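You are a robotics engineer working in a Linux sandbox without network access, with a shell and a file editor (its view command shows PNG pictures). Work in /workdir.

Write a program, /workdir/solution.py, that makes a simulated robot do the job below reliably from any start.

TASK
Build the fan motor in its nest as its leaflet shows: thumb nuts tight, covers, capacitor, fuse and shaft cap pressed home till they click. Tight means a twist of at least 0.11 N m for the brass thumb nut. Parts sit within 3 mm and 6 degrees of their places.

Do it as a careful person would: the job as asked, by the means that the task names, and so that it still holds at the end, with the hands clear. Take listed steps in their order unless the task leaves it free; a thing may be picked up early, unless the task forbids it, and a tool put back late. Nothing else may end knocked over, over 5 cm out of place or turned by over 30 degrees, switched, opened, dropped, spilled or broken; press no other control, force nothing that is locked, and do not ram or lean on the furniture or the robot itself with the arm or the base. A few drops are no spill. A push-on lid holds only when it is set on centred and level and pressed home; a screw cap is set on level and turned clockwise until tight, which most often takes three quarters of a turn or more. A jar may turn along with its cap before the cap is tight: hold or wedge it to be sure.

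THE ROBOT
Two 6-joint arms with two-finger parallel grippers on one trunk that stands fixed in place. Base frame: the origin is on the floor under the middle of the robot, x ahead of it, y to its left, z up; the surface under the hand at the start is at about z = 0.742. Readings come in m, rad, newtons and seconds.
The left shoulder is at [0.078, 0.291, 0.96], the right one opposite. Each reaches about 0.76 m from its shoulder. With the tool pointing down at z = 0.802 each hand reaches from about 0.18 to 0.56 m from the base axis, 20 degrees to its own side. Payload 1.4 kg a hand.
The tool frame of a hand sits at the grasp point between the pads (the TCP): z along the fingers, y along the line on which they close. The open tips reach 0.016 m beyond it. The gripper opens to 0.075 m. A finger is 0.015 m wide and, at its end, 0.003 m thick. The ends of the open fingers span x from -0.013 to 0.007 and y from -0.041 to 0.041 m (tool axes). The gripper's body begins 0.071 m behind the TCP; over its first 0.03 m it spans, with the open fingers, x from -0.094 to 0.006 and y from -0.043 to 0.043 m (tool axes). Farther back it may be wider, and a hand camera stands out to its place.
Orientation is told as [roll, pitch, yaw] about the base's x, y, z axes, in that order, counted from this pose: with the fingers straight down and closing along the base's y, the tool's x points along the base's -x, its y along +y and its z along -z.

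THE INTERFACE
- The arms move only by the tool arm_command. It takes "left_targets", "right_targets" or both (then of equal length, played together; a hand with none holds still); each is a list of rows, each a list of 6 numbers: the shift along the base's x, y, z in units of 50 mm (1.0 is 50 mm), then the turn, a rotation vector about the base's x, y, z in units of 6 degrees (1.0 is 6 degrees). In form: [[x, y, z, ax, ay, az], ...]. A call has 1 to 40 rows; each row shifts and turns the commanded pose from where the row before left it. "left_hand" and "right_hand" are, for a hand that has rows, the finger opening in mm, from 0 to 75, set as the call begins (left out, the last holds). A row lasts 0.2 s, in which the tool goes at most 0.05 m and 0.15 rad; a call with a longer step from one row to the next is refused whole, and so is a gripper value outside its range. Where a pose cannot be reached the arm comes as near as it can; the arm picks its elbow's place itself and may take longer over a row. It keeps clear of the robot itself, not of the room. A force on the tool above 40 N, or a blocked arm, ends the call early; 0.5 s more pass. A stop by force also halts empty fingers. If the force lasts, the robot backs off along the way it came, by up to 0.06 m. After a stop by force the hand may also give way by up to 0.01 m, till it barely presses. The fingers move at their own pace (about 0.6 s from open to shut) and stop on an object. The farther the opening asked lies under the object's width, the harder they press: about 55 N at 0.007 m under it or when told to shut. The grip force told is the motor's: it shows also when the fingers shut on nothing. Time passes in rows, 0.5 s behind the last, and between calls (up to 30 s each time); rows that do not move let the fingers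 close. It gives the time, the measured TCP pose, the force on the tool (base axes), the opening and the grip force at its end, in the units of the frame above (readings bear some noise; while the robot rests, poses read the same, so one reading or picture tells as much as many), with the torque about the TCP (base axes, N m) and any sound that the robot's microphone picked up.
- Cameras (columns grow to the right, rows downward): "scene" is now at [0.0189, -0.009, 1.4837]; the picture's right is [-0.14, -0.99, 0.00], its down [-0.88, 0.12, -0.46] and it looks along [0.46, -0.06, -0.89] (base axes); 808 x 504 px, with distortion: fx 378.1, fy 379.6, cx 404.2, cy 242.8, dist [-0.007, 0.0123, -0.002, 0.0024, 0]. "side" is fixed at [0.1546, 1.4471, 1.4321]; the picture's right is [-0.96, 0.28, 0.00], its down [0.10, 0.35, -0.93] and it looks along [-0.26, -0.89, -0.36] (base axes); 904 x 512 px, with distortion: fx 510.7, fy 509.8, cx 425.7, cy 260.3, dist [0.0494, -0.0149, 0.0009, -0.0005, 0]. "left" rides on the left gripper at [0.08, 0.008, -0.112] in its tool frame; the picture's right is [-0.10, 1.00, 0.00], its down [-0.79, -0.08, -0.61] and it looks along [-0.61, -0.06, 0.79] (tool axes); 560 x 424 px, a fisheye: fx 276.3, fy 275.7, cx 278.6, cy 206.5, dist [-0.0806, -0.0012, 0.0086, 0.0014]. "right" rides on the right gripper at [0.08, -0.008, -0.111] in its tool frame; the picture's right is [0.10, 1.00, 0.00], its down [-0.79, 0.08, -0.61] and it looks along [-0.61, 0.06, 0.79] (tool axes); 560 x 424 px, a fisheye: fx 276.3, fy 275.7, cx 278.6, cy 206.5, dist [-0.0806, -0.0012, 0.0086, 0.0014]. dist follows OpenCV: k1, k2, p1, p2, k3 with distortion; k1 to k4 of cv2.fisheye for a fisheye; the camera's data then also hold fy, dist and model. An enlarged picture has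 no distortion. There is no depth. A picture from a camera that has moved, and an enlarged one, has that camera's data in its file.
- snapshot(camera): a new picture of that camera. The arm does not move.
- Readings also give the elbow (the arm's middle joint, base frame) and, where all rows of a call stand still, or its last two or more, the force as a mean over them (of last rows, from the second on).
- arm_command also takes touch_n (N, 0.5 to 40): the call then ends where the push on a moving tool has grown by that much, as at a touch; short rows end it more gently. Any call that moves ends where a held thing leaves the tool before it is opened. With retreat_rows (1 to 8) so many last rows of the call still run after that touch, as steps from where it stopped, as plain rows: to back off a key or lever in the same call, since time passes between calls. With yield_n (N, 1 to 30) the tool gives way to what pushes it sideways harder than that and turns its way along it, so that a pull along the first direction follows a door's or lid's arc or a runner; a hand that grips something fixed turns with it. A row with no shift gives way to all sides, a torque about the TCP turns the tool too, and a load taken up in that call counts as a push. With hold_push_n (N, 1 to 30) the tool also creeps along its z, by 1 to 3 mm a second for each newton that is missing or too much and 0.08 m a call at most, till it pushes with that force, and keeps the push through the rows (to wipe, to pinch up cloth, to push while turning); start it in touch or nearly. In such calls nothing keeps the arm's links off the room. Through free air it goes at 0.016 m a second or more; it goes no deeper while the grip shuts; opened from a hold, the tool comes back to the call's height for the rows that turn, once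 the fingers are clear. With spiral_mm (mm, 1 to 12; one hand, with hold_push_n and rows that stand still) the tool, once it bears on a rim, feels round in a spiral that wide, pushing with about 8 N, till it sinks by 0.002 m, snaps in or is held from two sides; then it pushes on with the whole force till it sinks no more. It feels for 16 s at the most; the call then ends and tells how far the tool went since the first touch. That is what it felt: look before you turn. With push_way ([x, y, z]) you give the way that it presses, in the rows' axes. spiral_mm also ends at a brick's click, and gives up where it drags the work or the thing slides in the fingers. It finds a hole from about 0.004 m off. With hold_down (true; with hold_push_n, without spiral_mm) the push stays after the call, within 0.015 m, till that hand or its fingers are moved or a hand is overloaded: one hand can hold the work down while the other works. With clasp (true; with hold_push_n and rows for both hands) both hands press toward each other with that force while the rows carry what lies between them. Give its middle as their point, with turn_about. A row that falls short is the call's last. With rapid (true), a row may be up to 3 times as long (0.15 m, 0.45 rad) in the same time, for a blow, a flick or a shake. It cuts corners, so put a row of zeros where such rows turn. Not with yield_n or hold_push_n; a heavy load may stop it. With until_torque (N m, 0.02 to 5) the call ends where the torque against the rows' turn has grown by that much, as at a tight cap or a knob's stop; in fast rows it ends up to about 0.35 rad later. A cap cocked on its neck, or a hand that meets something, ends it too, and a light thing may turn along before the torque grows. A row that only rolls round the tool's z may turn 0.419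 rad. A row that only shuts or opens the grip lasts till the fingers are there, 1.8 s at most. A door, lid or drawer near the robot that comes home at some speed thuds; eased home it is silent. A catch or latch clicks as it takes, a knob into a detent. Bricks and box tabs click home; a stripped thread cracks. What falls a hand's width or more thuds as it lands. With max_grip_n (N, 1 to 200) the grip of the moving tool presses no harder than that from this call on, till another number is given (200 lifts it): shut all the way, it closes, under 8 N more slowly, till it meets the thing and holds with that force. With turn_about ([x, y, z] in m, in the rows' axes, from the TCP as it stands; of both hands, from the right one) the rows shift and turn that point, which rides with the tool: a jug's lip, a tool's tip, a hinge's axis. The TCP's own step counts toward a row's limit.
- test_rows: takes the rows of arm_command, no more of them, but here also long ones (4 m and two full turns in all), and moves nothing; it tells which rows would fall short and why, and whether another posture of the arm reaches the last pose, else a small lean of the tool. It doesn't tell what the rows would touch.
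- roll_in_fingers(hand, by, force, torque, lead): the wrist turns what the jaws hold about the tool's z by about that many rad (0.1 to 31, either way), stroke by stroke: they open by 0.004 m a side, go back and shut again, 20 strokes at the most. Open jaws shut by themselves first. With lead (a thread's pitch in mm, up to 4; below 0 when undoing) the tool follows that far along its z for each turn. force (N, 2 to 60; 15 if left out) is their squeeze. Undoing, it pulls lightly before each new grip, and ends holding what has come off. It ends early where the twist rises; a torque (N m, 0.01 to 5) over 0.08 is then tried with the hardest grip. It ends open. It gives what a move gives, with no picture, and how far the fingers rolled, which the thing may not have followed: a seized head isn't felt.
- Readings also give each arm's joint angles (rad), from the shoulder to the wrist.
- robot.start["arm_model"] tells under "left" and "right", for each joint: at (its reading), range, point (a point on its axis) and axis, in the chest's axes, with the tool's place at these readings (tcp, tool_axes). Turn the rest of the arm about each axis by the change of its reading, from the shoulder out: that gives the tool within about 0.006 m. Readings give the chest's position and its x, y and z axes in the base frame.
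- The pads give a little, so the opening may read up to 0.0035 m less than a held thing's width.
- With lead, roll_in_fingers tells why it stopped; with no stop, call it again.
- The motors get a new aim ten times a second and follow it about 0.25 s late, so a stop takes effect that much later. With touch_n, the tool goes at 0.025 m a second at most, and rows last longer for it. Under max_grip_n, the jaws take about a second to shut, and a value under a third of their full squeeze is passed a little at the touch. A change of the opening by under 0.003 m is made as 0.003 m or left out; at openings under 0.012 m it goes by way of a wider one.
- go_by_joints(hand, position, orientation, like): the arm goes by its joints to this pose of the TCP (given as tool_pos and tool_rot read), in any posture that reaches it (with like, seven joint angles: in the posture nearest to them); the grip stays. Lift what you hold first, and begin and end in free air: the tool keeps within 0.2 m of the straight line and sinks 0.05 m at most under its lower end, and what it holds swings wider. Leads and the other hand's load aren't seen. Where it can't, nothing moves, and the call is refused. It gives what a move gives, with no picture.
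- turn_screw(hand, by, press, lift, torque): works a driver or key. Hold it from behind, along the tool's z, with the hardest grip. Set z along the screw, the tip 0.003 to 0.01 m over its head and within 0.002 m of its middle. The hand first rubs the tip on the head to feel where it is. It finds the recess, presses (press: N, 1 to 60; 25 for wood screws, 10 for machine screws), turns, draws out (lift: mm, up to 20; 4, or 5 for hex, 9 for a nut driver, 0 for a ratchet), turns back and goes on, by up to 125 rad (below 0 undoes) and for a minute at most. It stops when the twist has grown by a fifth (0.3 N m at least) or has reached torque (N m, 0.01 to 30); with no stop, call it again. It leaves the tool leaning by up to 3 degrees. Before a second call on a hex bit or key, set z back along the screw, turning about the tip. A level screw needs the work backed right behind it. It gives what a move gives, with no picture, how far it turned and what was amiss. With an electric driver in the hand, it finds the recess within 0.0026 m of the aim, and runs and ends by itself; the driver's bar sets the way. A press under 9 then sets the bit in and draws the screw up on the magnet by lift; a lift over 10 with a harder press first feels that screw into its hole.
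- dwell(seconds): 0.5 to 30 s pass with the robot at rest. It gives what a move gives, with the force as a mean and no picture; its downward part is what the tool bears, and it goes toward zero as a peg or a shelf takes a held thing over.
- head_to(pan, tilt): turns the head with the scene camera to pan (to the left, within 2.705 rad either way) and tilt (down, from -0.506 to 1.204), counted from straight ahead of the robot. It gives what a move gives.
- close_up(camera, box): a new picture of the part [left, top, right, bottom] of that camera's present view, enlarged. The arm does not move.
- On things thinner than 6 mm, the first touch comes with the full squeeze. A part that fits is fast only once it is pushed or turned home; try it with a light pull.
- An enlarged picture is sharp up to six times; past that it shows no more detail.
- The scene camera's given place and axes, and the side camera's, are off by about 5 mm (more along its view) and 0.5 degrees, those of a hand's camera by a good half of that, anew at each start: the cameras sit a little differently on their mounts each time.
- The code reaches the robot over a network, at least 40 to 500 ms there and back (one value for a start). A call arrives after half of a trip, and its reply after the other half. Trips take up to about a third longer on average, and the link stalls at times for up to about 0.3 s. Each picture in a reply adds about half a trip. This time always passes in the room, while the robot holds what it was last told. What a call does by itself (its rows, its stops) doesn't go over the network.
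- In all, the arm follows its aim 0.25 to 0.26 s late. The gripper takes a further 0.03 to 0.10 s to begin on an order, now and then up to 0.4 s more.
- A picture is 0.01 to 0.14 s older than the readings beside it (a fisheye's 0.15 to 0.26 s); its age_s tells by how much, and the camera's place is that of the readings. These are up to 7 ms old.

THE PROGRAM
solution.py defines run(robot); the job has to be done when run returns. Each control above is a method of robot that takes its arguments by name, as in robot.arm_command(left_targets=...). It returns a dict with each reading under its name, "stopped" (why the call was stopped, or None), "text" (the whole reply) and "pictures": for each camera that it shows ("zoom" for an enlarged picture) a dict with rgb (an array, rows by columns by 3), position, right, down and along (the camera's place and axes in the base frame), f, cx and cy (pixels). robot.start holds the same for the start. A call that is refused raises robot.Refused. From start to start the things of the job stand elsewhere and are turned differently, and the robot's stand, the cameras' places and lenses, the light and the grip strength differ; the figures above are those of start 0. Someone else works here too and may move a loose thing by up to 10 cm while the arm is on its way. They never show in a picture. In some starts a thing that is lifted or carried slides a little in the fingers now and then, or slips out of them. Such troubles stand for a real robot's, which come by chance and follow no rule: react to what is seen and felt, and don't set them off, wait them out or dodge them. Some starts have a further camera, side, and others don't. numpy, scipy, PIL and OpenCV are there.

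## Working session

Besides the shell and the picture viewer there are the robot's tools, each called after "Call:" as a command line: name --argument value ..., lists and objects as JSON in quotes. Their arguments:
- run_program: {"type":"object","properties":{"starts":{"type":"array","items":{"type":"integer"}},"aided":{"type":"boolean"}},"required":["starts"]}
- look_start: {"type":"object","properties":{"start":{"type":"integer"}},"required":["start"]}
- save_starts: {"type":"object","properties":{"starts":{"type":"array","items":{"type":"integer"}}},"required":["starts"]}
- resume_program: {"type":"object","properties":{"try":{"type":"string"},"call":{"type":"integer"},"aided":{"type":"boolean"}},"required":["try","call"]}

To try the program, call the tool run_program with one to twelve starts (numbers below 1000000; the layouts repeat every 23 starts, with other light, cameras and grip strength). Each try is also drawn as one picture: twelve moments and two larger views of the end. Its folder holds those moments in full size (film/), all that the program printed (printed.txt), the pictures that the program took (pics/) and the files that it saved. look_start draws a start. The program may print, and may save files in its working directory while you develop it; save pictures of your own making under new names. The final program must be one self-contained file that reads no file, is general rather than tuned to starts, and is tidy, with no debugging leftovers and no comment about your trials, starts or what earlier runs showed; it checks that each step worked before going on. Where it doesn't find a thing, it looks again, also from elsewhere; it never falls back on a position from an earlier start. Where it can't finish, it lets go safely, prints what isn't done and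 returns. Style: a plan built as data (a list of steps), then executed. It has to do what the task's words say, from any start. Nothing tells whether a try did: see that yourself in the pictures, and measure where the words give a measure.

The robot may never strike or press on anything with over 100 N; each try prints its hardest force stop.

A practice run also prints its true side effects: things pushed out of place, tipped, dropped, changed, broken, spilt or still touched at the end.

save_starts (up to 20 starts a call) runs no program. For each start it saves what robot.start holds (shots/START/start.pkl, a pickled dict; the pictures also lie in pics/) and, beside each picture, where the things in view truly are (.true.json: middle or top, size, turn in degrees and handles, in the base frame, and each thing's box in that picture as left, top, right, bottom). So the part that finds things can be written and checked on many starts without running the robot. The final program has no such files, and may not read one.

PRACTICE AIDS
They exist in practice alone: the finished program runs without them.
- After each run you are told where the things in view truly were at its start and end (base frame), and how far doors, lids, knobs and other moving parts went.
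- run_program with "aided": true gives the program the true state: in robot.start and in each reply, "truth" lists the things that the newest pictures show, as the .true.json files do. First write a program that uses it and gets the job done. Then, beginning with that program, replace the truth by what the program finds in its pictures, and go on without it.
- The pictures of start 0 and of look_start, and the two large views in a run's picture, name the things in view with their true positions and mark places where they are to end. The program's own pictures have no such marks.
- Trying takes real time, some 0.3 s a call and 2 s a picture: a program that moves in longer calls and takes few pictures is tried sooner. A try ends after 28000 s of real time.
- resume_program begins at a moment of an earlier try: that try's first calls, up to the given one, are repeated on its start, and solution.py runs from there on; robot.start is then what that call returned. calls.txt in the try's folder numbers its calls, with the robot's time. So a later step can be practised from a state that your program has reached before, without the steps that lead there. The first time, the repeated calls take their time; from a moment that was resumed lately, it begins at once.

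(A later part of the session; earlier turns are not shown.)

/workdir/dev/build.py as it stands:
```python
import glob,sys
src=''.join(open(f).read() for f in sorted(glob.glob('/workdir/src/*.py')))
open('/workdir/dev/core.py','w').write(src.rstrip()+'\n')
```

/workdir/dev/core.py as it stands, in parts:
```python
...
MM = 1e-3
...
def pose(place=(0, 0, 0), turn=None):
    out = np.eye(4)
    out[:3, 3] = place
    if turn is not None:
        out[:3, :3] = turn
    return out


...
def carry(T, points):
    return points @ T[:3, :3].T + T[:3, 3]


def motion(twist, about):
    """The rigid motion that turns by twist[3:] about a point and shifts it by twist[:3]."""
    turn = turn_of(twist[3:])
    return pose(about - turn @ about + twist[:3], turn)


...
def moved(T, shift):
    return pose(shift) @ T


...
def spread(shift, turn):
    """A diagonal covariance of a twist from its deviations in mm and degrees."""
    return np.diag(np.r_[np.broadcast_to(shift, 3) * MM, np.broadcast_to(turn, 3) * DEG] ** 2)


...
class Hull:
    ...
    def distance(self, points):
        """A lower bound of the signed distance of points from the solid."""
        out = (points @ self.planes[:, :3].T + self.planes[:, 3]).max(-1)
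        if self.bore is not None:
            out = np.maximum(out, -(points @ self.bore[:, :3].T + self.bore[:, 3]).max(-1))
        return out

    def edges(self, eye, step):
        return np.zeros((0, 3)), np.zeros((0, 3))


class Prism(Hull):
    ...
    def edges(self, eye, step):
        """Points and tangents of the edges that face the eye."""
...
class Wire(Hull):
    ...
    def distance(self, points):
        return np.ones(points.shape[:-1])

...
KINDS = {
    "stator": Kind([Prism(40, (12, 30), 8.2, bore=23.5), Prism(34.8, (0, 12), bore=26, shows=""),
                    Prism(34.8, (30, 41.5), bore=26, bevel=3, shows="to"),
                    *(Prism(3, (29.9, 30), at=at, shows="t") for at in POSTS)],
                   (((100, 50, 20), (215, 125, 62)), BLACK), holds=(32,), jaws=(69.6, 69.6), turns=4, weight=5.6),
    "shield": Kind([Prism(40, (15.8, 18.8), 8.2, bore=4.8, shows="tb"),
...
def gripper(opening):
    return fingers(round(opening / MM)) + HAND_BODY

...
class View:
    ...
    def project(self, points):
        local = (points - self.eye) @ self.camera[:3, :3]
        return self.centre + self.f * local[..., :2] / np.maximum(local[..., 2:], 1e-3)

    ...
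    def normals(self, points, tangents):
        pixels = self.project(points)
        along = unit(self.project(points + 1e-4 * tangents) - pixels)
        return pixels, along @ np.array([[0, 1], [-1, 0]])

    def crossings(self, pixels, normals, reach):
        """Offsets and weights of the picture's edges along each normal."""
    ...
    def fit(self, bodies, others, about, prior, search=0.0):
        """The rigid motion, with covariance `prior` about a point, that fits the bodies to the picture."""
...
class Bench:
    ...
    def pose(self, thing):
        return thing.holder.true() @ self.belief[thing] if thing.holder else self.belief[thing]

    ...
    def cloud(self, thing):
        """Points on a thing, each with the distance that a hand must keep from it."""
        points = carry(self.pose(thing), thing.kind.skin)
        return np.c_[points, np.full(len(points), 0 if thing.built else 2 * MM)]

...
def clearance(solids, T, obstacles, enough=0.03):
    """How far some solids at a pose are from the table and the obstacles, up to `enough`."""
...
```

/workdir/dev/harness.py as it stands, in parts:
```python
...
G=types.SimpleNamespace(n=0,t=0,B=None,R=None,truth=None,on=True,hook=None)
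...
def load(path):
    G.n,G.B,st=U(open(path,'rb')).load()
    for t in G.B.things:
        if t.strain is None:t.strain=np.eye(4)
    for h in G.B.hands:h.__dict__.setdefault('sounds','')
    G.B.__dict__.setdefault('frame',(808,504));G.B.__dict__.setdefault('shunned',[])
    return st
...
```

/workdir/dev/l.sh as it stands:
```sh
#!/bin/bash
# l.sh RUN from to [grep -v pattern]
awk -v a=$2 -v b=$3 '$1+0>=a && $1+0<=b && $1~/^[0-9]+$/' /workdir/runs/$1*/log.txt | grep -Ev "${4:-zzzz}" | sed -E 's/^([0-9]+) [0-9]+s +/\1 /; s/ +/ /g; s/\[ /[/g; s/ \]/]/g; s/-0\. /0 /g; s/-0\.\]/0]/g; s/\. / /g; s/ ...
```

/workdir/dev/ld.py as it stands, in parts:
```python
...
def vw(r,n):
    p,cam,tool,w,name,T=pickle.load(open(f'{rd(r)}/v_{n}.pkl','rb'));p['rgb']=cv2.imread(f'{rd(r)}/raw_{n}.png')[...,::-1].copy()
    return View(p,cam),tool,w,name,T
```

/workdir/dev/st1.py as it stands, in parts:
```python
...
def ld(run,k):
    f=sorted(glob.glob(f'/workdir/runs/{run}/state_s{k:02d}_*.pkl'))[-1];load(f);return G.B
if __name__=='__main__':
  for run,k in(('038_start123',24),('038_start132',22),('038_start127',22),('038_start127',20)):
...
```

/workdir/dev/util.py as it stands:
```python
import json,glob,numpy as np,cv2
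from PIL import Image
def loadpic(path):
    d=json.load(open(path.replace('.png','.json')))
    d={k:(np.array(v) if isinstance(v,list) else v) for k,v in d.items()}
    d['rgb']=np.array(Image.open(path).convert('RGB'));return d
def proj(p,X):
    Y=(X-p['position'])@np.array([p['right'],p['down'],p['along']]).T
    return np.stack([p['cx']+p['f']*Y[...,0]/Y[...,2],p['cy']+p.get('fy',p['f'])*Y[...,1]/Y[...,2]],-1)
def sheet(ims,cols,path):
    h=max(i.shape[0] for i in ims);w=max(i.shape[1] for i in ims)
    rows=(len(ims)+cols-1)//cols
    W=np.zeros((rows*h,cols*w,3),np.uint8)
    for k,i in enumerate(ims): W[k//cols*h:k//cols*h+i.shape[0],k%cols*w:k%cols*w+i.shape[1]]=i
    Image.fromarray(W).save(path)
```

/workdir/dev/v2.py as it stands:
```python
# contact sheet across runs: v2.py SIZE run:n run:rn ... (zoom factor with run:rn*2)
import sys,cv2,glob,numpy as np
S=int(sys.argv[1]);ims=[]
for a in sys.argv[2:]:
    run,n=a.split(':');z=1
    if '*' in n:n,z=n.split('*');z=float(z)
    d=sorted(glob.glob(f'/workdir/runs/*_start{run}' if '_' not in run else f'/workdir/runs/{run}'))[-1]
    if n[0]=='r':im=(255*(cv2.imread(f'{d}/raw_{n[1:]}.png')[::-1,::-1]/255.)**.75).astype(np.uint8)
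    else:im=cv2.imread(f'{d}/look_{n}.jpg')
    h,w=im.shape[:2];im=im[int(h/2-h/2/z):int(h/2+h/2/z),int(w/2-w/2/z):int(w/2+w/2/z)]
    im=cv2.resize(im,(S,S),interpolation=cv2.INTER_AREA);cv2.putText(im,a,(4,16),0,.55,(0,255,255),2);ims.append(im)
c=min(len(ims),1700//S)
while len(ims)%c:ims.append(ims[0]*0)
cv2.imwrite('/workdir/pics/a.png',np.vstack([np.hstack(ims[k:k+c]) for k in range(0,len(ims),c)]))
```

```bash
cd /workdir; bash dev/l.sh 038_start123 419 462 | cut -c1-160 | head -50; bash dev/l.sh 038_start123 489 545 | grep -v "nudge" | cut -c1-160 | head -48
```

```text
419 see spacer ok sup 0.87 n113 d [0.3 -0.3 0] [-0.3 0.1 0] at [0.1 0.1 35.7] tilt [-0.3 0.1] yaw 45.0
419 ==== STEP 14 gather the parts behind the nest
419 PLAN shaft cap None
419 PLAN shaft cap None
419 PLAN shaft cap None
419 PLAN shaft cap right pitch 50>50 final True cost 9.9 open 38 goal at [311.4 -184.3 7.2] tilt [4.1 57.2] yaw -94.4
420 l travel.park 32 tcp [102.1 527.9 1006.2] F [1.3 2.1 0.7] w21.5 g0 
422 r travel.settle 44 tcp [618.5 -100.3 826.9] F [-1.3 -0.9 0.1] w38.1 g0 
423 see shaft cap ok sup 0.82 n87 d [0.1 1.7 2.5] [0 0.1 1.4] at [3.6 86 7.3] tilt [-26.3 50.9] yaw -62.6
423 marks 0.3>2.1 
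424 r take.glide 17 tcp [620.2 -66.5 772.4] F [-2.4 0.6 0] w38.1 g0 
425 r home_in.nudge 2 tcp [626.4 -77.2 777.6] F [0.7 0.8 -1.9] w38.1 g0 
426 r home_in.nudge 2 tcp [624.6 -75.7 772] F [0 2.2 0.9] w38.1 g0 
427 r home_in.nudge 2 tcp [625.1 -73.8 775] F [-1.8 0 -0.1] w38.1 g0 
428 r take.glide 5 tcp [622.7 -73.3 767.4] F [-0.4 -0.3 3.6] w37.9 g0 
429 r home_in.nudge 2 tcp [622.8 -73.4 767.3] F [-3.4 -1 5.5] w37.8 g0 
430 r rise.glide 10 tcp [611.9 -73.8 786.7] F [-0.6 0.2 -2.5] w38.1 g0 
430 PRINT Trouble: the fingers do not get down to the shaft cap
431 r clear_hands.park 34 tcp [95.9 -502.7 991.4] F [0 1.4 -1.9] w38.1 g0 
435 SURVEY lost []
435 PLAN shaft cap None
435 PLAN shaft cap None
435 PLAN shaft cap None
435 PLAN shaft cap right pitch 32>32 final True cost 10.2 open 27 goal at [299.6 -154.1 7.3] tilt [12.6 55.9] yaw -102.6
437 r travel.settle 42 tcp [605.3 -89.4 828.4] F [2.5 0.5 0.1] w27.1 g0 
438 see shaft cap ok sup 0.61 n34 d [-1.2 -1.7 2.5] [-0.1 0.1 0.6] at [4.5 85.8 7.3] tilt [-26.8 50.6] yaw -62.5
438 marks 2.1>2.0 
439 r approach.settle 16 tcp [605.8 -90.2 831] F [0.7 -0.2 0.2] w27.1 g0 
440 see shaft cap ok sup 0.68 n35 d [-2.2 -3.2 3.1] [0 0 -0.2] at [5.3 85 7.3] tilt [-26.8 50.7] yaw -62.6
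440 marks 2.0>3.1 
441 r approach.settle 16 tcp [608 -92.6 832.6] F [-1.6 0.4 -0.4] w27.1 g0 
442 see shaft cap ok sup 0.68 n41 d [-1.6 -2 1.5] [0 0.1 -0.1] at [5.7 84.6 7.3] tilt [-26.7 50.7] yaw -62.7
442 marks 3.1>3.0 
443 r take.glide 16 tcp [624.8 -77.2 786] F [0 0.7 0.4] w27.1 g0 
444 r home_in.nudge 2 tcp [620.5 -74.4 777.5] F [-1.1 -1.2 0.2] w27.1 g0 
445 r home_in.nudge 2 tcp [618 -77.2 776.7] F [3.5 0.5 -1] w27.1 g0 
446 r home_in.nudge 2 tcp [620.8 -77.8 778.6] F [-0.3 -0.4 -0.4] w27.1 g0 
447 r take.glide 5 tcp [623.3 -75.9 772.1] F [-0.9 -0.5 1.1] w27.1 g0 
448 r home_in.nudge 2 tcp [621.8 -76.9 764.9] F [-0.4 0.5 0.4] w27.1 g0 
449 r take.grip 2 tcp [621.5 -76.5 764.4] F [-0.8 -0.6 0.9] w13.0 g56 
450 r take.settle 20 at [5 87 49.9] tilt [-26.8 50.7] yaw 103.2 F [0.3 0.1 -0.1] w13.0 g56 
451 r travel.settle 33 at [302 -154.1 29.6] tilt [12.9 55.8] yaw -81.2 F [0.1 -0.5 0.4] w12.9 g56 
452 r set_aside.rub 23 at [300.2 -155 6.5] tilt [12.6 55.9] yaw -89.4 F [-0.6 -0.7 0.2] w12.9 g56 
453 r set_aside.let_go 2 tcp [378.8 -372.9 763.8] F [-0.5 1 -0.7] w12.9 g56 
454 r let_go.grip 2 tcp [378.9 -373.2 763.8] F [-0.2 0.3 -0.6] w32.9 g0 
455 r rise.glide 10 tcp [383 -373.8 802.2] F [0.1 0.1 -1.7] w32.9 g0 
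456 r clear_hands.park 16 tcp [95.5 -511.2 993.3] F [-0.6 0.2 -0.1] w32.9 g0 
460 SURVEY lost []
460 ==== STEP 15 set the stator in
460 PLAN stator left pitch 44>44 final True cost 5.3 open 75 goal at [0 0 38] tilt [0 0] yaw -0.0
489 see stator ok sup 0.83 n194 d [-1.2 0.5 -0.1] [0.1 0.6 0.1] at [-0.5 -1.2 37.8] tilt [0.1 0.6] yaw -179.9
489 ==== STEP 16 set the rotor in
489 PLAN rotor right pitch 5>6 final False cost 11.1 open 22 goal at [-139.4 31 22.4] tilt [-36.8 -43.9] yaw -130.4
490 l travel.park 31 tcp [104.6 526.5 1006.4] F [0.3 1.4 0.8] w75.0 g0 
492 r travel.settle 47 tcp [568.6 -208.1 820.5] F [-1.1 -0.4 0.2] w21.9 g0 
493 see rotor ok sup 0.57 n156 d [2.8 -2.6 -1.7] [0 0.2 -1.1] at [196.8 79.7 23] tilt [-52.1 -23.9] yaw 19.7
494 r approach.settle 16 tcp [570.9 -208 816.8] F [0.9 0.7 -0.2] w21.9 g0 
495 see rotor ok sup 0.55 n140 d [-0.3 0.7 0.1] [0.1 0 0.1] at [196.6 79.7 23] tilt [-52.1 -23.9] yaw 19.5
496 r take.glide 10 tcp [580.2 -199.4 789] F [0.4 0.5 0.9] w21.9 g0 
497 r take.glide 5 tcp [579.1 -201.1 773.7] F [0.3 -0.1 0.3] w21.9 g0 
498 r take.grip 2 tcp [579.4 -200.7 774] F [0.3 -0.1 2.4] w7.2 g56 
499 r take.settle 20 at [195.4 76.7 52.6] tilt [-52.1 -23.9] yaw -41.0 F [0.3 -0.5 -3.6] w7.2 g56 
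500 see rotor ok sup 0.56 n188 d [0.2 0.3 -1] [0.1 0.1 0.2] at [195.1 77.1 51.4] tilt [-52 -24.1] yaw -53.3
501 r travel.settle 34 at [-139.4 27.8 38.7] tilt [-36.8 -43.9] yaw 141.6 F [-1.1 -0.2 -3.2] w7.2 g56 
502 see rotor ok sup 0.57 n189 d [0.1 0.2 -0.2] [0 0 -0.2] at [-139.4 27.7 38.6] tilt [-36.9 -43.8] yaw 141.3
503 r set_aside.rub 21 at [-139.1 30.2 25.8] tilt [-36.8 -43.9] yaw 139.7 F [-0.1 0.5 0] w7.2 g56 
504 r set_aside.let_go 2 tcp [504.2 112 777.6] F [1.7 1.4 -0.2] w7.2 g56 
505 r let_go.grip 2 tcp [503.4 111.4 776.2] F [1.3 1.6 0.2] w22.2 g0 
506 r rise.glide 10 tcp [505 111.4 811.7] F [0.1 -0.6 -1.6] w22.2 g0 
506 PLAN rotor right pitch -30>60 final True cost 6.7 open 22 goal at [0 0 14.3] tilt [0 0] yaw 0.0
507 r travel.settle 26 tcp [461.7 116.8 809.2] F [1 0.1 0.3] w22.2 g0 
508 see rotor NO sup 0.32 n141 d [0.1 -2 -11.1] [-1.6 0.4 -2.9] at [-139.1 30.1 22.4] tilt [-36.8 -43.9] yaw -131.1
508 see rotor NO sup 0.43 n151 d [-8.3 -7.9 5.3] [0.8 0.2 -3.4] at [-139.1 30.1 22.4] tilt [-36.8 -43.9] yaw -131.1
508 PRINT Trouble: the rotor is not where it was
509 r clear_hands.park 38 tcp [96.4 -517.9 999.6] F [0.6 -1.5 1.6] w22.2 g0 
513 SURVEY lost ['rotor']
514 l travel.settle 37 tcp [448.6 144.6 875] F [1.6 -1.5 0.2] w75.0 g0 
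515 PLAN rotor right pitch -26>64 final True cost 8.1 open 22 goal at [0 0 14.3] tilt [0 0] yaw -0.0
516 l travel.park 21 tcp [103.1 526.8 1008.1] F [0.5 -1.6 -0.2] w75.0 g0 
518 r travel.settle 52 tcp [450.7 131.4 809.6] F [-0.2 0 0] w22.2 g0 
519 see rotor NO sup 0.50 n140 d [3.2 0.4 6.1] [1.2 0 0.7] at [-126.6 15.2 21.7] tilt [-40.7 -40.4] yaw 45.2
519 see rotor NO sup 0.50 n140 d [3.2 0.4 5.9] [1.3 0.3 0.9] at [-126.6 15.2 21.7] tilt [-40.7 -40.4] yaw 45.2
519 PRINT Trouble: the rotor is not where it was
520 r clear_hands.park 37 tcp [97.2 -517.3 999.7] F [-0.1 -0.8 0.8] w22.2 g0 
524 SURVEY lost ['rotor']
525 l travel.settle 37 tcp [435.8 138.1 872.7] F [-0.1 0.8 -0.8] w75.0 g0 
526 PLAN rotor right pitch -26>64 final True cost 8.1 open 22 goal at [0 0 14.3] tilt [0 0] yaw -0.0
527 l travel.park 21 tcp [104.7 526.9 1005.5] F [-0.1 0 -0.3] w75.0 g0 
529 r travel.settle 52 tcp [449.8 126.7 802.6] F [-0.1 0.9 -0.2] w22.2 g0 
530 see rotor NO sup 0.49 n139 d [2.4 -1.3 6.3] [0.7 -0.4 1.8] at [-127.2 15.1 21.5] tilt [-40.7 -40.3] yaw 166.7
530 see rotor NO sup 0.49 n139 d [2.5 -1.2 6.2] [0.8 -0.3 1.8] at [-127.2 15.1 21.5] tilt [-40.7 -40.3] yaw 166.7
530 PRINT Trouble: the rotor is not where it was
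531 r clear_hands.park 37 tcp [98.7 -517.3 998.5] F [0.1 -1.4 0.4] w22.2 g0 
535 SURVEY lost ['rotor']
536 l travel.settle 37 tcp [437.7 136.9 876.1] F [0.9 -0.3 0.6] w75.0 g0 
537 PLAN rotor right pitch -26>64 final True cost 8.4 open 22 goal at [0 0 14.3] tilt [0 0] yaw -0.0
538 l travel.park 21 tcp [104 526.6 1006.6] F [0.8 1 0.3] w75.0 g0 
540 r travel.settle 52 tcp [434.9 146.4 798.1] F [0.2 1.1 -0.2] w22.2 g0 
```

```bash
cd /workdir; ls runs/038_start123/over_* | head -20 | tr '\n' ' '; python - <<'E'
import cv2,numpy as np,glob
r='runs/038_start123/'
ims=[]
for n in (6,111,435,460):
    f=glob.glob(r+f'over_{n}.png') or sorted(glob.glob(r+'over_1??.png'))
    im=cv2.imread(f[0]);h,w=im.shape[:2]
    ims.append(cv2.resize(im[int(.05*h):int(.65*h),int(.3*w):int(.8*w)],None,fx=.6,fy=.6,interpolation=cv2.INTER_AREA))
print(im.shape)
cv2.imwrite('pics/a.png',np.vstack([np.hstack(ims[:2]),np.hstack(ims[2:])]))
E
```

```text
runs/038_start123/over_105.png runs/038_start123/over_1189.png runs/038_start123/over_1198.png runs/038_start123/over_1207.png runs/038_start123/over_1216.png runs/038_start123/over_1244.png runs/038_start123/over_1272.png runs/038_start123/over_1301.png runs/038_start123/over_1328.png runs/038_start123/over_235.png runs/038_start123/over_435.png runs/038_start123/over_460.png runs/038_start123/over_513.png runs/038_start123/over_524.png runs/038_start123/over_535.png runs/038_start123/over_6.png (994, 1592, 3)
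```

View /workdir/pics/a.png

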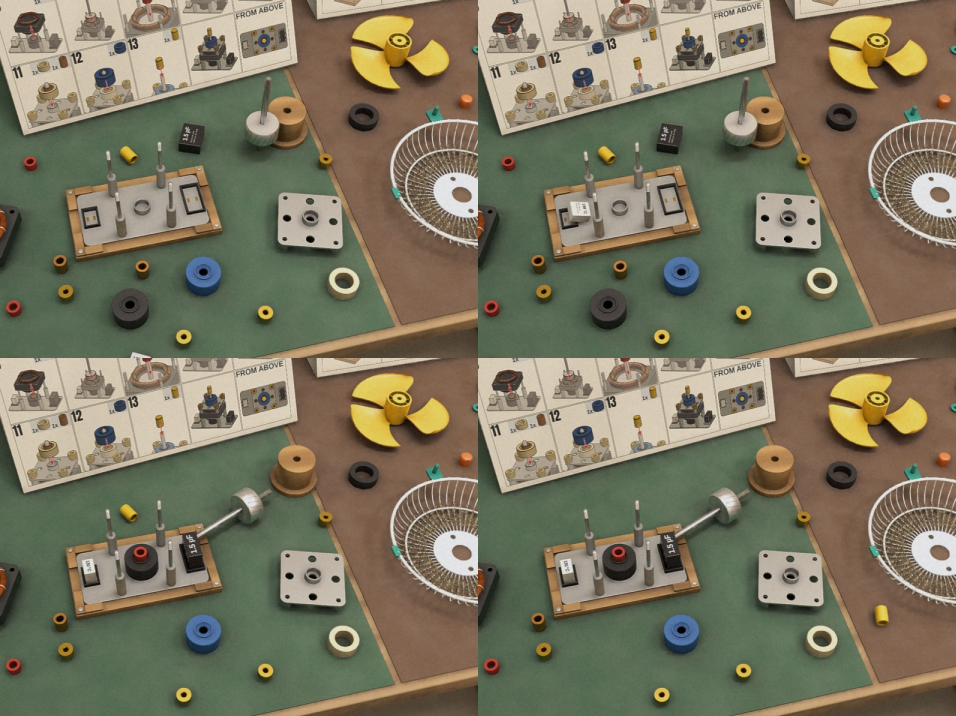

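```bash
cd /workdir; grep -n "SURVEY\|STEP\|heard\|STOPPED\|PRINT" runs/038_start123/log.txt | sed -n '1,40p' | cut -d: -f2- | cut -c1-110 | grep -v "press the"; python - <<'E'
import sys;sys.path.insert(0,'/workdir/dev')
from st1 import *
for k in (3,5,7,9,11,13,14,15,16):
    B=ld('038_start123',k);r=[t for t in B.things if t.name=='rotor'][0]
    print(k,harness.G.n,'rotor',B.pose(r)[:3,3]*1e3,B.pose(r)[2,2].round(2),'stand',B.pose(B.stand)[:3,3]*1e3,B.stand.lost)
E
```

```text
0 0s ==== STEP 0 find the nest and the parts
6 6s SURVEY lost []
6 6s ==== STEP 1 find the left hand's true place
14 48s ==== STEP 2 find the right hand's true place
23 82s ==== STEP 3 set the fuse in
100 260s PRINT Trouble: the fuse does not sit right
105 268s SURVEY lost []
203 506s TEXT heard: snap
210 516s ==== STEP 5 set the capacitor in
235 578s SURVEY lost []
266 643s TEXT heard: snap
273 653s ==== STEP 7 set the bush in
314 722s ==== STEP 9 set the felt ring in
349 793s ==== STEP 11 set the black cover in
379 857s TEXT heard: snap
385 865s ==== STEP 13 set the spacer in
419 934s ==== STEP 14 gather the parts behind the nest
430 987s PRINT Trouble: the fingers do not get down to the shaft cap
435 994s SURVEY lost []
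460 1069s SURVEY lost []
460 1069s ==== STEP 15 set the stator in
489 1135s ==== STEP 16 set the rotor in
508 1196s PRINT Trouble: the rotor is not where it was
513 1205s SURVEY lost ['rotor']
519 1240s PRINT Trouble: the rotor is not where it was
524 1249s SURVEY lost ['rotor']
530 1284s PRINT Trouble: the rotor is not where it was
535 1292s SURVEY lost ['rotor']
569 1386s ==== STEP 17 set the spacer in
598 1446s ==== STEP 18 set the shield in
631 1512s ==== STEP 19 set the nut in
653 1561s ==== STEP 20 screw the thumb nut tight
861 2256s ==== STEP 21 set the nut in
908 2344s ==== STEP 22 screw the thumb nut tight
1030 2702s ==== STEP 23 set the nut in
3 23 rotor [ 602.6 -244.9  742. ] 1.0 stand [ 625.5 -286.7  741.9] False
5 210 rotor [ 602.6 -244.9  742. ] 1.0 stand [ 625.5 -286.7  741.9] False
7 273 rotor [ 602.6 -244.9  742. ] 1.0 stand [ 625.5 -286.7  741.9] False
9 314 rotor [ 602.6 -244.9  742. ] 1.0 stand [ 625.5 -286.7  741.9] False
11 349 rotor [ 602.6 -244.9  742. ] 1.0 stand [ 625.5 -286.7  741.9] False
13 385 rotor [ 602.6 -244.9  742. ] 1.0 stand [ 625.5 -286.7  741.9] False
14 419 rotor [ 602.6 -244.9  742. ] 1.0 stand [ 625.5 -286.7  741.9] False
15 460 rotor [ 610.6 -262.9  765. ] -0.01 stand [ 625.5 -286.7  741.9] False
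16 489 rotor [ 610.6 -262.9  765. ] -0.01 stand [ 625.5 -286.7  741.9] False
```

```bash
cd /workdir; head -c 600 runs/038_start123/calls.txt; echo; sed -n '423,426p' runs/038_start123/calls.txt | cut -c1-300; python - <<'E'
import sys;sys.path.insert(0,'/workdir/dev')
from st1 import *
B=ld('038_start123',14);r=[t for t in B.things if t.name=='rotor'][0];c=B.cloud(r)
import re
for f in sorted(glob.glob('/workdir/runs/038_start123/v_*.pkl'),key=lambda f:int(re.findall(r'v_(\d+)',f)[0])):
    n=int(re.findall(r'v_(\d+)',f)[0])
    if 200<n<445:
        d=pickle.load(open(f,'rb'));T=d[2]
        g=[clearance([s],moved(T,UP*0),c,.1) for s in gripper(.03)]
        gg=min(s.distance((c[:,:3]-T[:3,3])@T[:3,:3]).min() for s in gripper(.03))
        if gg<.07:print(n,d[4],T[:3,3]*1e3,'z',T[:3,2].round(2).tolist(),'gap %.0f'%(gg*1e3))
E
```

```text
1 2.9 s arm_command
2 5.5 s arm_command
3 5.7 s close_up
4 6.0 s close_up
5 6.2 s close_up
6 6.5 s close_up
7 24.3 s arm_command
8 24.5 s close_up
9 33.3 s arm_command
10 33.4 s close_up
11 39.8 s arm_command
12 39.9 s close_up
13 47.7 s arm_command
14 47.8 s close_up
15 52.2 s arm_command
16 52.4 s close_up
17 58.8 s arm_command
18 66.7 s arm_command
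19 66.8 s close_up
20 73.6 s arm_command
21 73.8 s close_up
22 82.5 s arm_command
23 82.7 s close_up
24 93.2 s arm_command
25 93.3 s close_up
26 95.7 s arm_command
27 96.8 s arm_command
28 97.9 s arm_command
29 99.6 s arm_command
30 100.6 s arm_c
423 973.7 s close_up
424 978.0 s arm_command
425 979.1 s arm_command
426 980.3 s arm_command
214 capacitor [ 612.7 -151.5  792.2] z [0.5, -0.06, -0.86] gap 43
216 capacitor [ 616.5 -153.5  796.2] z [0.49, -0.08, -0.87] gap 42
237 capacitor [ 384.3 -354.9  789.2] z [-0.42, -0.24, -0.87] gap 46
239 capacitor [ 379.3 -357.8  790.5] z [-0.44, -0.25, -0.86] gap 48
248 capacitor [ 366.2 -365.3  799.7] z [-0.45, -0.25, -0.86] gap 56
250 nest [ 530.9 -152.2  796. ] z [0.01, 0.87, -0.49] gap 22
251 capacitor [ 530.9 -152.2  796. ] z [0.01, 0.87, -0.49] gap 22
253 nest [ 530.2 -145.8  789.8] z [0.01, 0.85, -0.53] gap 23
254 capacitor [ 530.2 -145.8  789.8] z [0.01, 0.85, -0.53] gap 23
256 nest [ 533.  -145.6  794.8] z [0.01, 0.83, -0.55] gap 21
257 capacitor [ 533.  -145.6  794.8] z [0.01, 0.83, -0.55] gap 21
260 nest [ 532.3 -146.2  784.1] z [0.0, 0.83, -0.56] gap 21
261 capacitor [ 532.3 -146.2  784.1] z [0.0, 0.83, -0.56] gap 21
272 nest [ 534.9 -146.5  812.9] z [-0.0, 0.86, -0.5] gap 18
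273 capacitor [ 534.9 -146.5  812.8] z [-0.0, 0.86, -0.5] gap 18
423 shaft cap [ 618.4 -101.   824.5] z [0.24, 0.73, -0.64] gap 16
```

```bash
cd /workdir; python - <<'E'
import cv2,numpy as np,glob
fs=sorted(glob.glob('runs/038_start123/film/*.png'));print([f.split('/')[-1] for f in fs])
im=cv2.imread('runs/038_start123/over_235.png');h,w=im.shape[:2]
a=cv2.resize(im[int(.05*h):int(.65*h),int(.3*w):int(.8*w)],None,fx=.6,fy=.6,interpolation=cv2.INTER_AREA)
b=cv2.imread('runs/038_start123/look_423.jpg');b=cv2.resize(b,(a.shape[0],a.shape[0]))
cv2.imwrite('pics/a.png',np.hstack([a,b]))
E
```

```text
['00_0s.png', '01_74s.png', '02_181s.png', '03_296s.png', '04_575s.png', '05_875s.png', '06_1205s.png', '07_1488s.png', '08_2037s.png', '09_2511s.png', '10_3262s.png', '11_3437s.png']
```

View /workdir/pics/a.png

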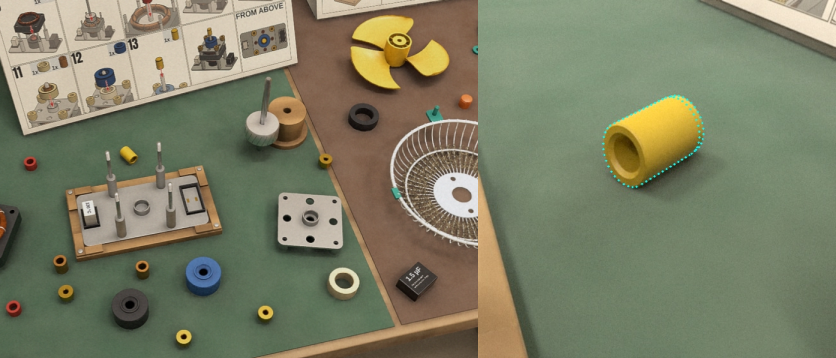

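```bash
cd /workdir; python dev/v2.py 400 038_start123:495 038_start123:508 038_start123:519 038_start127:470; bash dev/l.sh 038_start127 338 480 | grep -v "nudge\|see nest\|travel\|see spacer" | cut -c1-150 | awk 'NR<16 || NR>52' | head -48
```

```text
338 see stator ok sup 0.86 n256 d [-1.1 -0.3 0.2] [0 0.2 -0.1] at [-0.6 -0.9 38] tilt [0.1 0.2] yaw 89.9
338 ==== STEP 16 set the rotor in
338 PLAN rotor right pitch 64>64 final True cost 6.9 open 22 goal at [0 0 14.3] tilt [0 0] yaw 0.0
340 see rotor ok sup 0.68 n151 d [-0.2 -2.7 0.4] [0 -0.1 -0.1] at [213.6 83.1 0] tilt [-0.1 0] yaw 44.8
341 r take.glide 17 tcp [742.2 -164.1 835.8] F [-1.1 -0.6 1.2] w22.1 g0 
344 r take.glide 4 tcp [746.6 -163.4 834.9] F [-0.7 -0.6 0] w22.1 g0 
346 r take.grip 2 tcp [743.8 -162.2 823.9] F [0 -0.3 1.4] w7.3 g59 
347 r take.settle 20 at [210.4 79.3 28.7] tilt [0.4 0.6] yaw 45.0 F [1.7 1.3 -3.9] w7.3 g59 
348 see rotor ok sup 0.55 n109 d [-0.4 -1.9 2.4] [1 0.3 0] at [210.3 78.4 31.2] tilt [1.3 0.1] yaw 45.0
348 PLAN rotor right pitch 64>65 final True cost 4.2 open 14 goal at [0 0 14.3] tilt [0 0] yaw 75.0
351 see rotor ok sup 0.59 n77 d [-1.3 -0.7 -0.1] [0.6 -1.2 0] at [2.9 2.9 98] tilt [-0.4 -1.4] yaw 75.0
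352 r line_up.settle 17 at [-0.3 -1.6 84.3] tilt [0.3 0.6] yaw 75.1 F [0.3 0.7 -3] w7.0 g59 
354 see rotor ok sup 0.61 n132 d [0.9 1.5 -0.6] [-0.8 0 -0.1] at [-1 -0.6 84] tilt [-0.1 1.3] yaw 75.1
355 r enter.glide 9 at [1.5 -1.1 54.3] tilt [0.1 0.3] yaw 75.0 F [0.3 0.6 -2.9] w7.0 g59 
357 r enter.glide 4 at [2.1 2.7 47.4] tilt [-0.5 -0.6] yaw 75.1 F [0.7 -0.5 -1.8] w7.3 g59 
419 r rise.glide 4 at [2.5 -5.6 55.8] tilt [-0.1 1.7] yaw 74.7 F [-0.3 0.1 -3.9] w7.3 g59 
420 r enter.glide 3 at [-0.1 3.6 59.3] tilt [-0.3 -0.5] yaw 75.1 F [-0.8 -0.5 -3.1] w7.3 g59 
424 r enter.glide 5 at [0.4 1.5 47.6] tilt [-0.2 -0.6] yaw 75.3 F [-0.1 0.6 -1.7] w7.3 g59 
425 r enter.rub 15 at [-0.4 1.9 47.7] tilt [-0.2 -0.5] yaw 75.1 F [0.7 0 -2.1] w7.3 g59 
427 see rotor ok sup 0.62 n116 d [-0.6 -0.8 -1] [0.8 -0.6 0] at [0.1 1.8 47.1] tilt [0 -1.5] yaw 75.0
428 r rise.glide 3 at [0.5 3.3 55.6] tilt [0.1 -1.3] yaw 75.0 F [0 0.3 -4.4] w7.3 g59 
429 r enter.glide 2 at [3.5 -0.9 55.2] tilt [0 0.2] yaw 74.3 F [0.1 0.7 -4.9] w7.3 g59 
432 r enter.glide 4 at [1.7 -0.5 47] tilt [-0.2 -0.3] yaw 75.0 F [0.4 0.5 -0.9] w7.3 g59 
433 r enter.rub 15 at [3.3 -1.2 47.4] tilt [-0.3 -0.3] yaw 74.7 F [1.1 0.1 -3] w7.3 g59 
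435 see rotor ok sup 0.57 n75 d [0.3 0.2 0.1] [0.2 -0.3 0] at [4.6 -1.3 47.3] tilt [-0.3 -0.7] yaw 74.6
436 r rise.glide 3 at [4.1 -1.9 53.5] tilt [-0.1 -0.2] yaw 74.7 F [-0.1 0.1 -2.6] w7.3 g59 
437 r enter.glide 3 at [1.8 0.9 55.7] tilt [0.1 0.4] yaw 74.7 F [-1.6 -0.3 -2.7] w7.3 g59 
438 r enter.glide 5 at [1.1 -0.6 47.3] tilt [0.1 -0.3] yaw 74.9 F [0.1 0.3 -2] w7.3 g60 
439 r enter.rub 15 at [2.3 0.9 47.5] tilt [-0.3 -0.2] yaw 74.7 F [0.4 0.2 -2.2] w7.3 g59 
441 see rotor ok sup 0.62 n77 d [-1.2 -1.3 0.7] [1.1 -0.8 0] at [1.5 0.9 48.1] tilt [-0.1 -1.6] yaw 74.8
442 r rise.glide 3 at [1.7 0.6 53.7] tilt [0.3 -1.1] yaw 75.0 F [-0.2 0 -3.2] w7.3 g59 
443 r enter.glide 2 at [1.1 -0.9 55.8] tilt [-0.1 0.1] yaw 74.9 F [0 -0.7 -3.3] w7.3 g59 
447 r enter.glide 4 at [-0.9 0.6 47.9] tilt [-0.2 -0.5] yaw 74.8 F [1 0.3 -2.1] w7.3 g59 
448 r enter.rub 15 at [-0.8 -1.6 48.2] tilt [-0.3 -0.5] yaw 75.1 F [-0.9 0 -3.2] w7.3 g59 
450 see rotor ok sup 0.64 n117 d [1.3 1.4 -0.8] [-1.2 0.9 0.1] at [0.2 -1.8 47.4] tilt [-0.5 1] yaw 75.0
451 r rise.glide 3 at [0.5 -1.9 54.8] tilt [-0.2 1.5] yaw 75.0 F [1.1 -0.7 -3.7] w7.3 g59 
452 r rise.glide 11 at [1.2 -1.6 93.7] tilt [0 1.8] yaw 75.0 F [0.5 0.5 -3.9] w7.3 g60 
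452 PRINT Trouble: the rotor does not go in
452 PLAN rotor right pitch 63>-25 final False cost 4.6 open 14 goal at [-159.6 -132.9 22.4] tilt [57.1 4.8] yaw -85.2
455 see rotor ok sup 0.42 n159 d [-1.1 -1 -0.9] [0.4 0.8 -0.9] at [-156.5 -131.8 37.5] tilt [57.1 4.1] yaw -84.8
456 r set_aside.rub 21 at [-159.8 -129.6 30.4] tilt [57.1 4.5] yaw -87.6 F [0.4 0.2 0.1] w7.3 g59 
457 r rise.glide 9 at [-158.5 -129.2 59.2] tilt [57.1 4.6] yaw -85.9 F [0.5 -0.1 -3.4] w7.3 g59 
457 PRINT Trouble: something is in the way where the rotor was to be set down
457 PLAN rotor right pitch -24>-24 final False cost 6.4 open 14 goal at [-129.9 -117.7 22.4] tilt [55.3 -15] yaw -105.2
459 see rotor ok sup 0.47 n155 d [-0.6 -0.3 1.3] [-0.2 0.2 -0.1] at [-128.6 -118.8 43.4] tilt [55.3 -14.9] yaw -103.7
460 r set_aside.rub 23 at [-131.2 -114.9 30.3] tilt [55.2 -15.2] yaw -109.4 F [-0.8 -1.1 0] w7.3 g59 
461 r set_aside.let_go 2 tcp [413.1 -130.2 778] F [-0.4 0.3 -0.6] w7.3 g59 
462 r let_go.grip 2 tcp [413.3 -130.3 778] F [0.2 -0.4 -0.2] w22.4 g1 
```

View /workdir/pics/a.png

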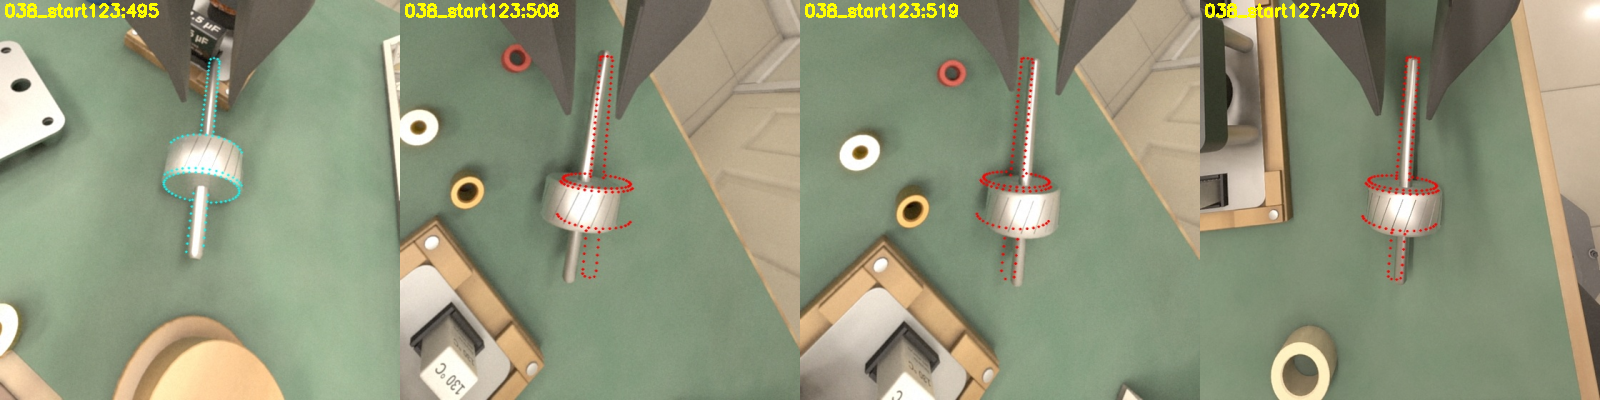

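```bash
cd /workdir; sed -n '1,200p' src/10_solids.py | sed -n '/^class Prism/,/^class Wire/p' | head -110; sed -n '/    def edges/,/    def slopes/p;/    def settle/,/    def resting_fits/p' src/30_vision.py; cat dev/ld.py
```

```text
class Prism(Hull):
    """An upright prism (mm) on a rounded rectangle, or on a circle, with an optional bore.

    `shows` names its usable edges: t(op), b(ottom), s(ides), and T, B for the bore's rims; with o,
    only those on its outline count. `bevel` breaks the outer rims and `mouth` the bore's.
    """

    def __init__(self, half, z, corner=None, bore=0.0, at=(0, 0), bevel=0.0, mouth=0.0, shows="tbsTB"):
        self.half, self.hole = np.broadcast_to(half, 2) * MM, np.broadcast_to(bore, 2) * MM
        self.corner = self.half[0] if corner is None else corner * MM
        self.hole_corner = 0.1 * MM if np.ndim(bore) else bore * MM
        self.z, self.at = np.array(z) * MM, np.array(at) * MM
        self.bevel, self.mouth, self.shows = bevel * MM, mouth * MM, shows
        self.planes = np.r_[self.walls(self.half, self.corner), [[0, 0, 1, -self.z[1]], [0, 0, -1, self.z[0]]]]
        self.bore = self.walls(self.hole, self.hole_corner) if self.hole.any() else None
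        ring = self.outline(self.half, self.corner, 4 * MM)[0]
        self.corners = np.r_[ring + UP * self.z[0], ring + UP * self.z[1]]
        self.bound()

    def walls(self, half, corner):
        count = 24 if corner > 2 * MM else 8
        normal = spin(2, np.arange(count) * 2 * np.pi / count)[:, :, 0]
        return np.c_[normal, -normal[:, :2] @ self.at - np.abs(normal[:, :2]) @ (half - corner) - corner]

    def outline(self, half, corner, step):
        """Points round the outline, about `step` apart, and their outward normals."""
        points, normals = [], []
        centres = (half - corner) * np.array([[1, 1], [-1, 1], [-1, -1], [1, -1]])
        arcs = max(1, round(corner * np.pi / 2 / step))
        for k in range(4):
            normal = spin(2, (k + (np.arange(arcs) + 0.5) / arcs) * np.pi / 2)[:, :2, 0]
            points.append(centres[k] + corner * normal)
            normals.append(normal)
            side = centres[(k + 1) % 4] - centres[k]
            count = round(np.linalg.norm(side) / step)
            normal = np.tile(spin(2, (k + 1) * np.pi / 2)[:2, 0], (count, 1))
            points.append(centres[k] + corner * normal + np.outer(np.arange(count) + 0.5, side) / max(count, 1))
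            normals.append(normal)
        points, normals = np.vstack(points) + self.at, np.vstack(normals)
        return np.c_[points, np.zeros(len(points))], np.c_[normals, np.zeros(len(points))]

    def skin(self):
        """Points all over the solid's faces."""
        step = np.clip(self.half.min() / 3, 3 * MM, 7 * MM)
        heights = np.linspace(*self.z, int(np.ptp(self.z) / step) + 2)
        ring = self.outline(self.half, self.corner, step)[0]
        x, y = (np.linspace(-half, half, int(2 * half / step) + 2) for half in self.half)
        face = np.array([(*(self.at + (a, b)), self.z[1]) for a in x for b in y])
        return np.vstack([face[self.distance(face) < 0.1 * MM], *(ring + UP * z for z in heights)])

    def edges(self, eye, step):
        """Points and tangents of the edges that face the eye."""
        points, tangents = [np.zeros((0, 3))], [np.zeros((0, 3))]
        for letter, z, cap in (("t", self.z[1], 1), ("b", self.z[0], -1)):
            for name, half, corner, side, bevel in ((letter, self.half, self.corner, 1, self.bevel),
                                                    (letter.upper(), self.hole, self.hole_corner, -1, self.mouth)):
                if name not in self.shows or corner <= 0:
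                    continue
                ring, normal = self.outline(half, corner, step)
                ring, wall = ring + UP * z, side * normal
                sight = eye - ring
                flat, steep, slant = cap * sight[:, 2] > 0, (sight * wall).sum(1) > 0, (sight * (wall + cap * UP)).sum(1) > 0
                rims = [(ring - bevel * wall, flat, slant), (ring - bevel * cap * UP, slant, steep)] if bevel else [(ring, flat, steep)]
                for rim, one, other in rims:
                    keep = one ^ other if "o" in self.shows else one | other
                    points.append(rim[keep])
                    tangents.append(np.cross(UP, normal[keep]))
        if "s" in self.shows:
            low, high = self.z + [self.bevel, -self.bevel]
            count = max(1, int((high - low) / step))
            heights = low + (np.arange(count) + 0.5) / count * (high - low)
            for signs in itertools.product((1, -1), repeat=2):
                centre = self.at + (self.half - self.corner) * signs
                away = eye[:2] - centre
                opening = np.arccos(min(1, self.corner / np.linalg.norm(away)))
                for angle in heading(away) + np.array([opening, -opening]):
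                    normal = np.array([np.cos(angle), np.sin(angle)])
                    if (normal * signs >= 0).all():
                        points.append(np.c_[np.tile(centre + self.corner * normal, (count, 1)), heights])
                        tangents.append(np.tile(UP, (count, 1)))
        return np.vstack(points), np.vstack(tangents)


class Wire(Hull):
    def edges(self, bodies, others=(), gap=7):
        """Points and tangents of the visible edges of the bodies, some `gap` pixels apart."""
        points, tangents = [np.zeros((0, 3))], [np.zeros((0, 3))]
        for solids, T in bodies:
            eye = carry(inverse(T), self.eye)
            for solid in solids:
                step = gap * max(np.linalg.norm(solid.middle - eye), 0.05) / self.f
                p, t = solid.edges(eye, min(step, max(4 * MM, solid.radius / 4)))
                points.append(carry(T, p))
                tangents.append(t @ T[:3, :3].T)
        points, tangents = np.vstack(points), np.vstack(tangents)
        seen = self.visible(points, [*bodies, *others])
        return points[seen], tangents[seen]

    def normals(self, points, tangents):
        pixels = self.project(points)
        along = unit(self.project(points + 1e-4 * tangents) - pixels)
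        return pixels, along @ np.array([[0, 1], [-1, 0]])

    def crossings(self, pixels, normals, reach):
        """Offsets and weights of the picture's edges along each normal."""
        steps = np.arange(-reach - 2, reach + 3)
        along = normals @ np.array([[0, -1], [1, 0]])
        grid = (pixels[:, None, None] + steps[None, :, None, None] * normals[:, None, None]
                + np.array([-2.5, 0, 2.5])[None, None, :, None] * along[:, None, None])
        strip = self.sample(self.tones, grid)
        profile = strip.mean(2)
        slope = np.linalg.norm(profile[:, 2:] - profile[:, :-2], axis=-1) / 2
        sideways = np.linalg.norm(strip[:, 2:-2, 2] - strip[:, 2:-2, 0], axis=-1) / 5
        left, mid, right = slope[:, :-2], slope[:, 1:-1], slope[:, 2:]
        peak = (mid > left) & (mid >= right)
        offsets = steps[2:-2] + np.where(peak, (right - left) / np.maximum(2 * (2 * mid - left - right), 1e-6), 0)
        weights = peak * mid ** 2 / (mid ** 2 + 3.0 ** 2 + (3 * sideways) ** 2) * (mid / (mid + 6)) ** 0.5
        return offsets, weights

    def slopes(self, shrink):
    def settle(self, bodies, others, about, prior, twist, widths):
        """Draws the bodies' edges onto the picture's, from a twist, with ever narrower windows."""
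        information = np.linalg.inv(prior)
        for width in widths:
            start = motion(twist, about)
            points, tangents = self.edges([(s, start @ T) for s, T in bodies], others)
            if len(points) < 8:
                return Fit(np.eye(4), about, np.zeros((6, 6)), 0.0, 0)
            pixels, normals = self.normals(points, tangents)
            offsets, weights = self.crossings(pixels, normals, int(3 * width) + 2)
            local = (points - self.eye) @ self.camera[:3, :3]
            pull = np.c_[normals, -(normals * local[:, :2]).sum(1) / local[:, 2]] * self.f / local[:, 2:]
            pull = pull @ self.camera[:3, :3].T
            rates = np.c_[pull, np.cross(points - about - twist[:3], pull)]
            step = np.zeros(6)
            for _ in range(5):
                match = weights * np.exp(-0.5 * ((offsets - (rates @ step)[:, None]) / width) ** 2)
                total = match.sum(1)
                trust = total / (total + 0.15) * min(1, 60 / len(points)) ** 0.5 / max(width, 1) ** 2
                aim = (match * offsets).sum(1) / np.maximum(total, 1e-9)
                gain = rates.T @ (rates * trust[:, None])
                step = np.linalg.solve(gain + information, rates.T @ (trust * aim) - information @ twist)
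            twist = twist_of(motion(step, about + twist[:3]) @ start, about)
        return Fit(motion(twist, about), about, gain, float(np.minimum(total / 0.5, 1).mean()), len(points))

    def fit(self, bodies, others, about, prior, search=0.0):
        """The rigid motion, with covariance `prior` about a point, that fits the bodies to the picture."""
        starts = [np.zeros(6)]
        if search:
            ray, scored = unit(about - self.eye), []
            for way in (np.r_[ray, 0, 0, 0], np.r_[0, 0, 0, ray]):
                step = 1.3 * prior @ way / np.sqrt(way @ prior @ way)
                starts += [step, -step]
            for start in starts:
                tried = [(solids, motion(start, about) @ T) for solids, T in bodies]
                scored += [(score, start + shift)
                           for score, shift in self.shifts(tried, others, about + start[:3], prior, search, 2)]
            starts = [start for _, start in sorted(scored, key=lambda one: -one[0])[:3]]
        fits = [self.settle(bodies, others, about, prior, start, (6, 4, 2.5, 1.6, 1.1)) for start in starts]
        return max(fits, key=lambda fit: fit.support * fit.count ** 0.3)

    def resting_fits(self, kind, pixel, others, attitudes, reach):
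import sys,os,glob;sys.path.insert(0,'/workdir/dev')
os.makedirs('/tmp/ld',exist_ok=True);os.chdir('/tmp/ld')
from harness import *
from util import sheet
def rd(r): return glob.glob(f'/workdir/runs/{r}*')[0]
def st(r,n): s=load(glob.glob(f'{rd(r)}/state_*_{n}.pkl')[0]);return G.B,s
def vw(r,n):
    p,cam,tool,w,name,T=pickle.load(open(f'{rd(r)}/v_{n}.pkl','rb'));p['rgb']=cv2.imread(f'{rd(r)}/raw_{n}.png')[...,::-1].copy()
    return View(p,cam),tool,w,name,T
```

```bash
cd /workdir; cat > dev/r1.py <<'E'
from ld import *
def best(V,kind,T,others,held):
    about=carry(T,kind.middle)
    return V.fit([(kind.solids,T)],others,about,spread(5,3),12*MM)
def draw(V,kind,T,others,size=600):
    P,t=V.edges([(kind.solids,T)],others);px,n=V.normals(P,t);o,w=V.crossings(px,n,5)
    s=np.minimum((w*np.exp(-.5*(o/1.1)**2)).sum(1)/.5,1)
    b=V.project(carry(T,kind.solids[1].corners));c=b.mean(0);h=np.ptp(b,axis=0).max()*.9
    k=size/(2*h);M=np.array([[k,0,size/2-k*c[0]],[0,k,size/2-k*c[1]]]);im=cv2.warpAffine(V.rgb,M,(size,size),flags=cv2.INTER_CUBIC)
    for u,x in zip(px@M[:,:2].T+M[:,2],s):cv2.circle(im,tuple(int(v*16) for v in u),24,(int(255*(1-x)),int(255*x),0),-1,cv2.LINE_AA,4)
    return im[::-1,::-1]
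if __name__=='__main__':
    ims=[]
    for r,n in(('038_start123',519),('038_start123',495),('038_start127',441)):
        V,tool,w,name,T=vw(r,n);k=KINDS['rotor'];o=[(gripper(w)[:3],tool)]
        f=best(V,k,T,o,0);print(name,f.support,f.count,V.rgb.shape);ims.append(draw(V,k,f.motion@T,o,520))
    cv2.imwrite('/workdir/pics/a.png',np.hstack(ims)[...,::-1])
E
cd dev; python build.py; python r1.py
```

```text
rotor 0.5067759793186947 140 (560, 560, 3)
rotor 0.5150397838821859 153 (560, 560, 3)
rotor 0.5538738616348627 135 (560, 560, 3)
```

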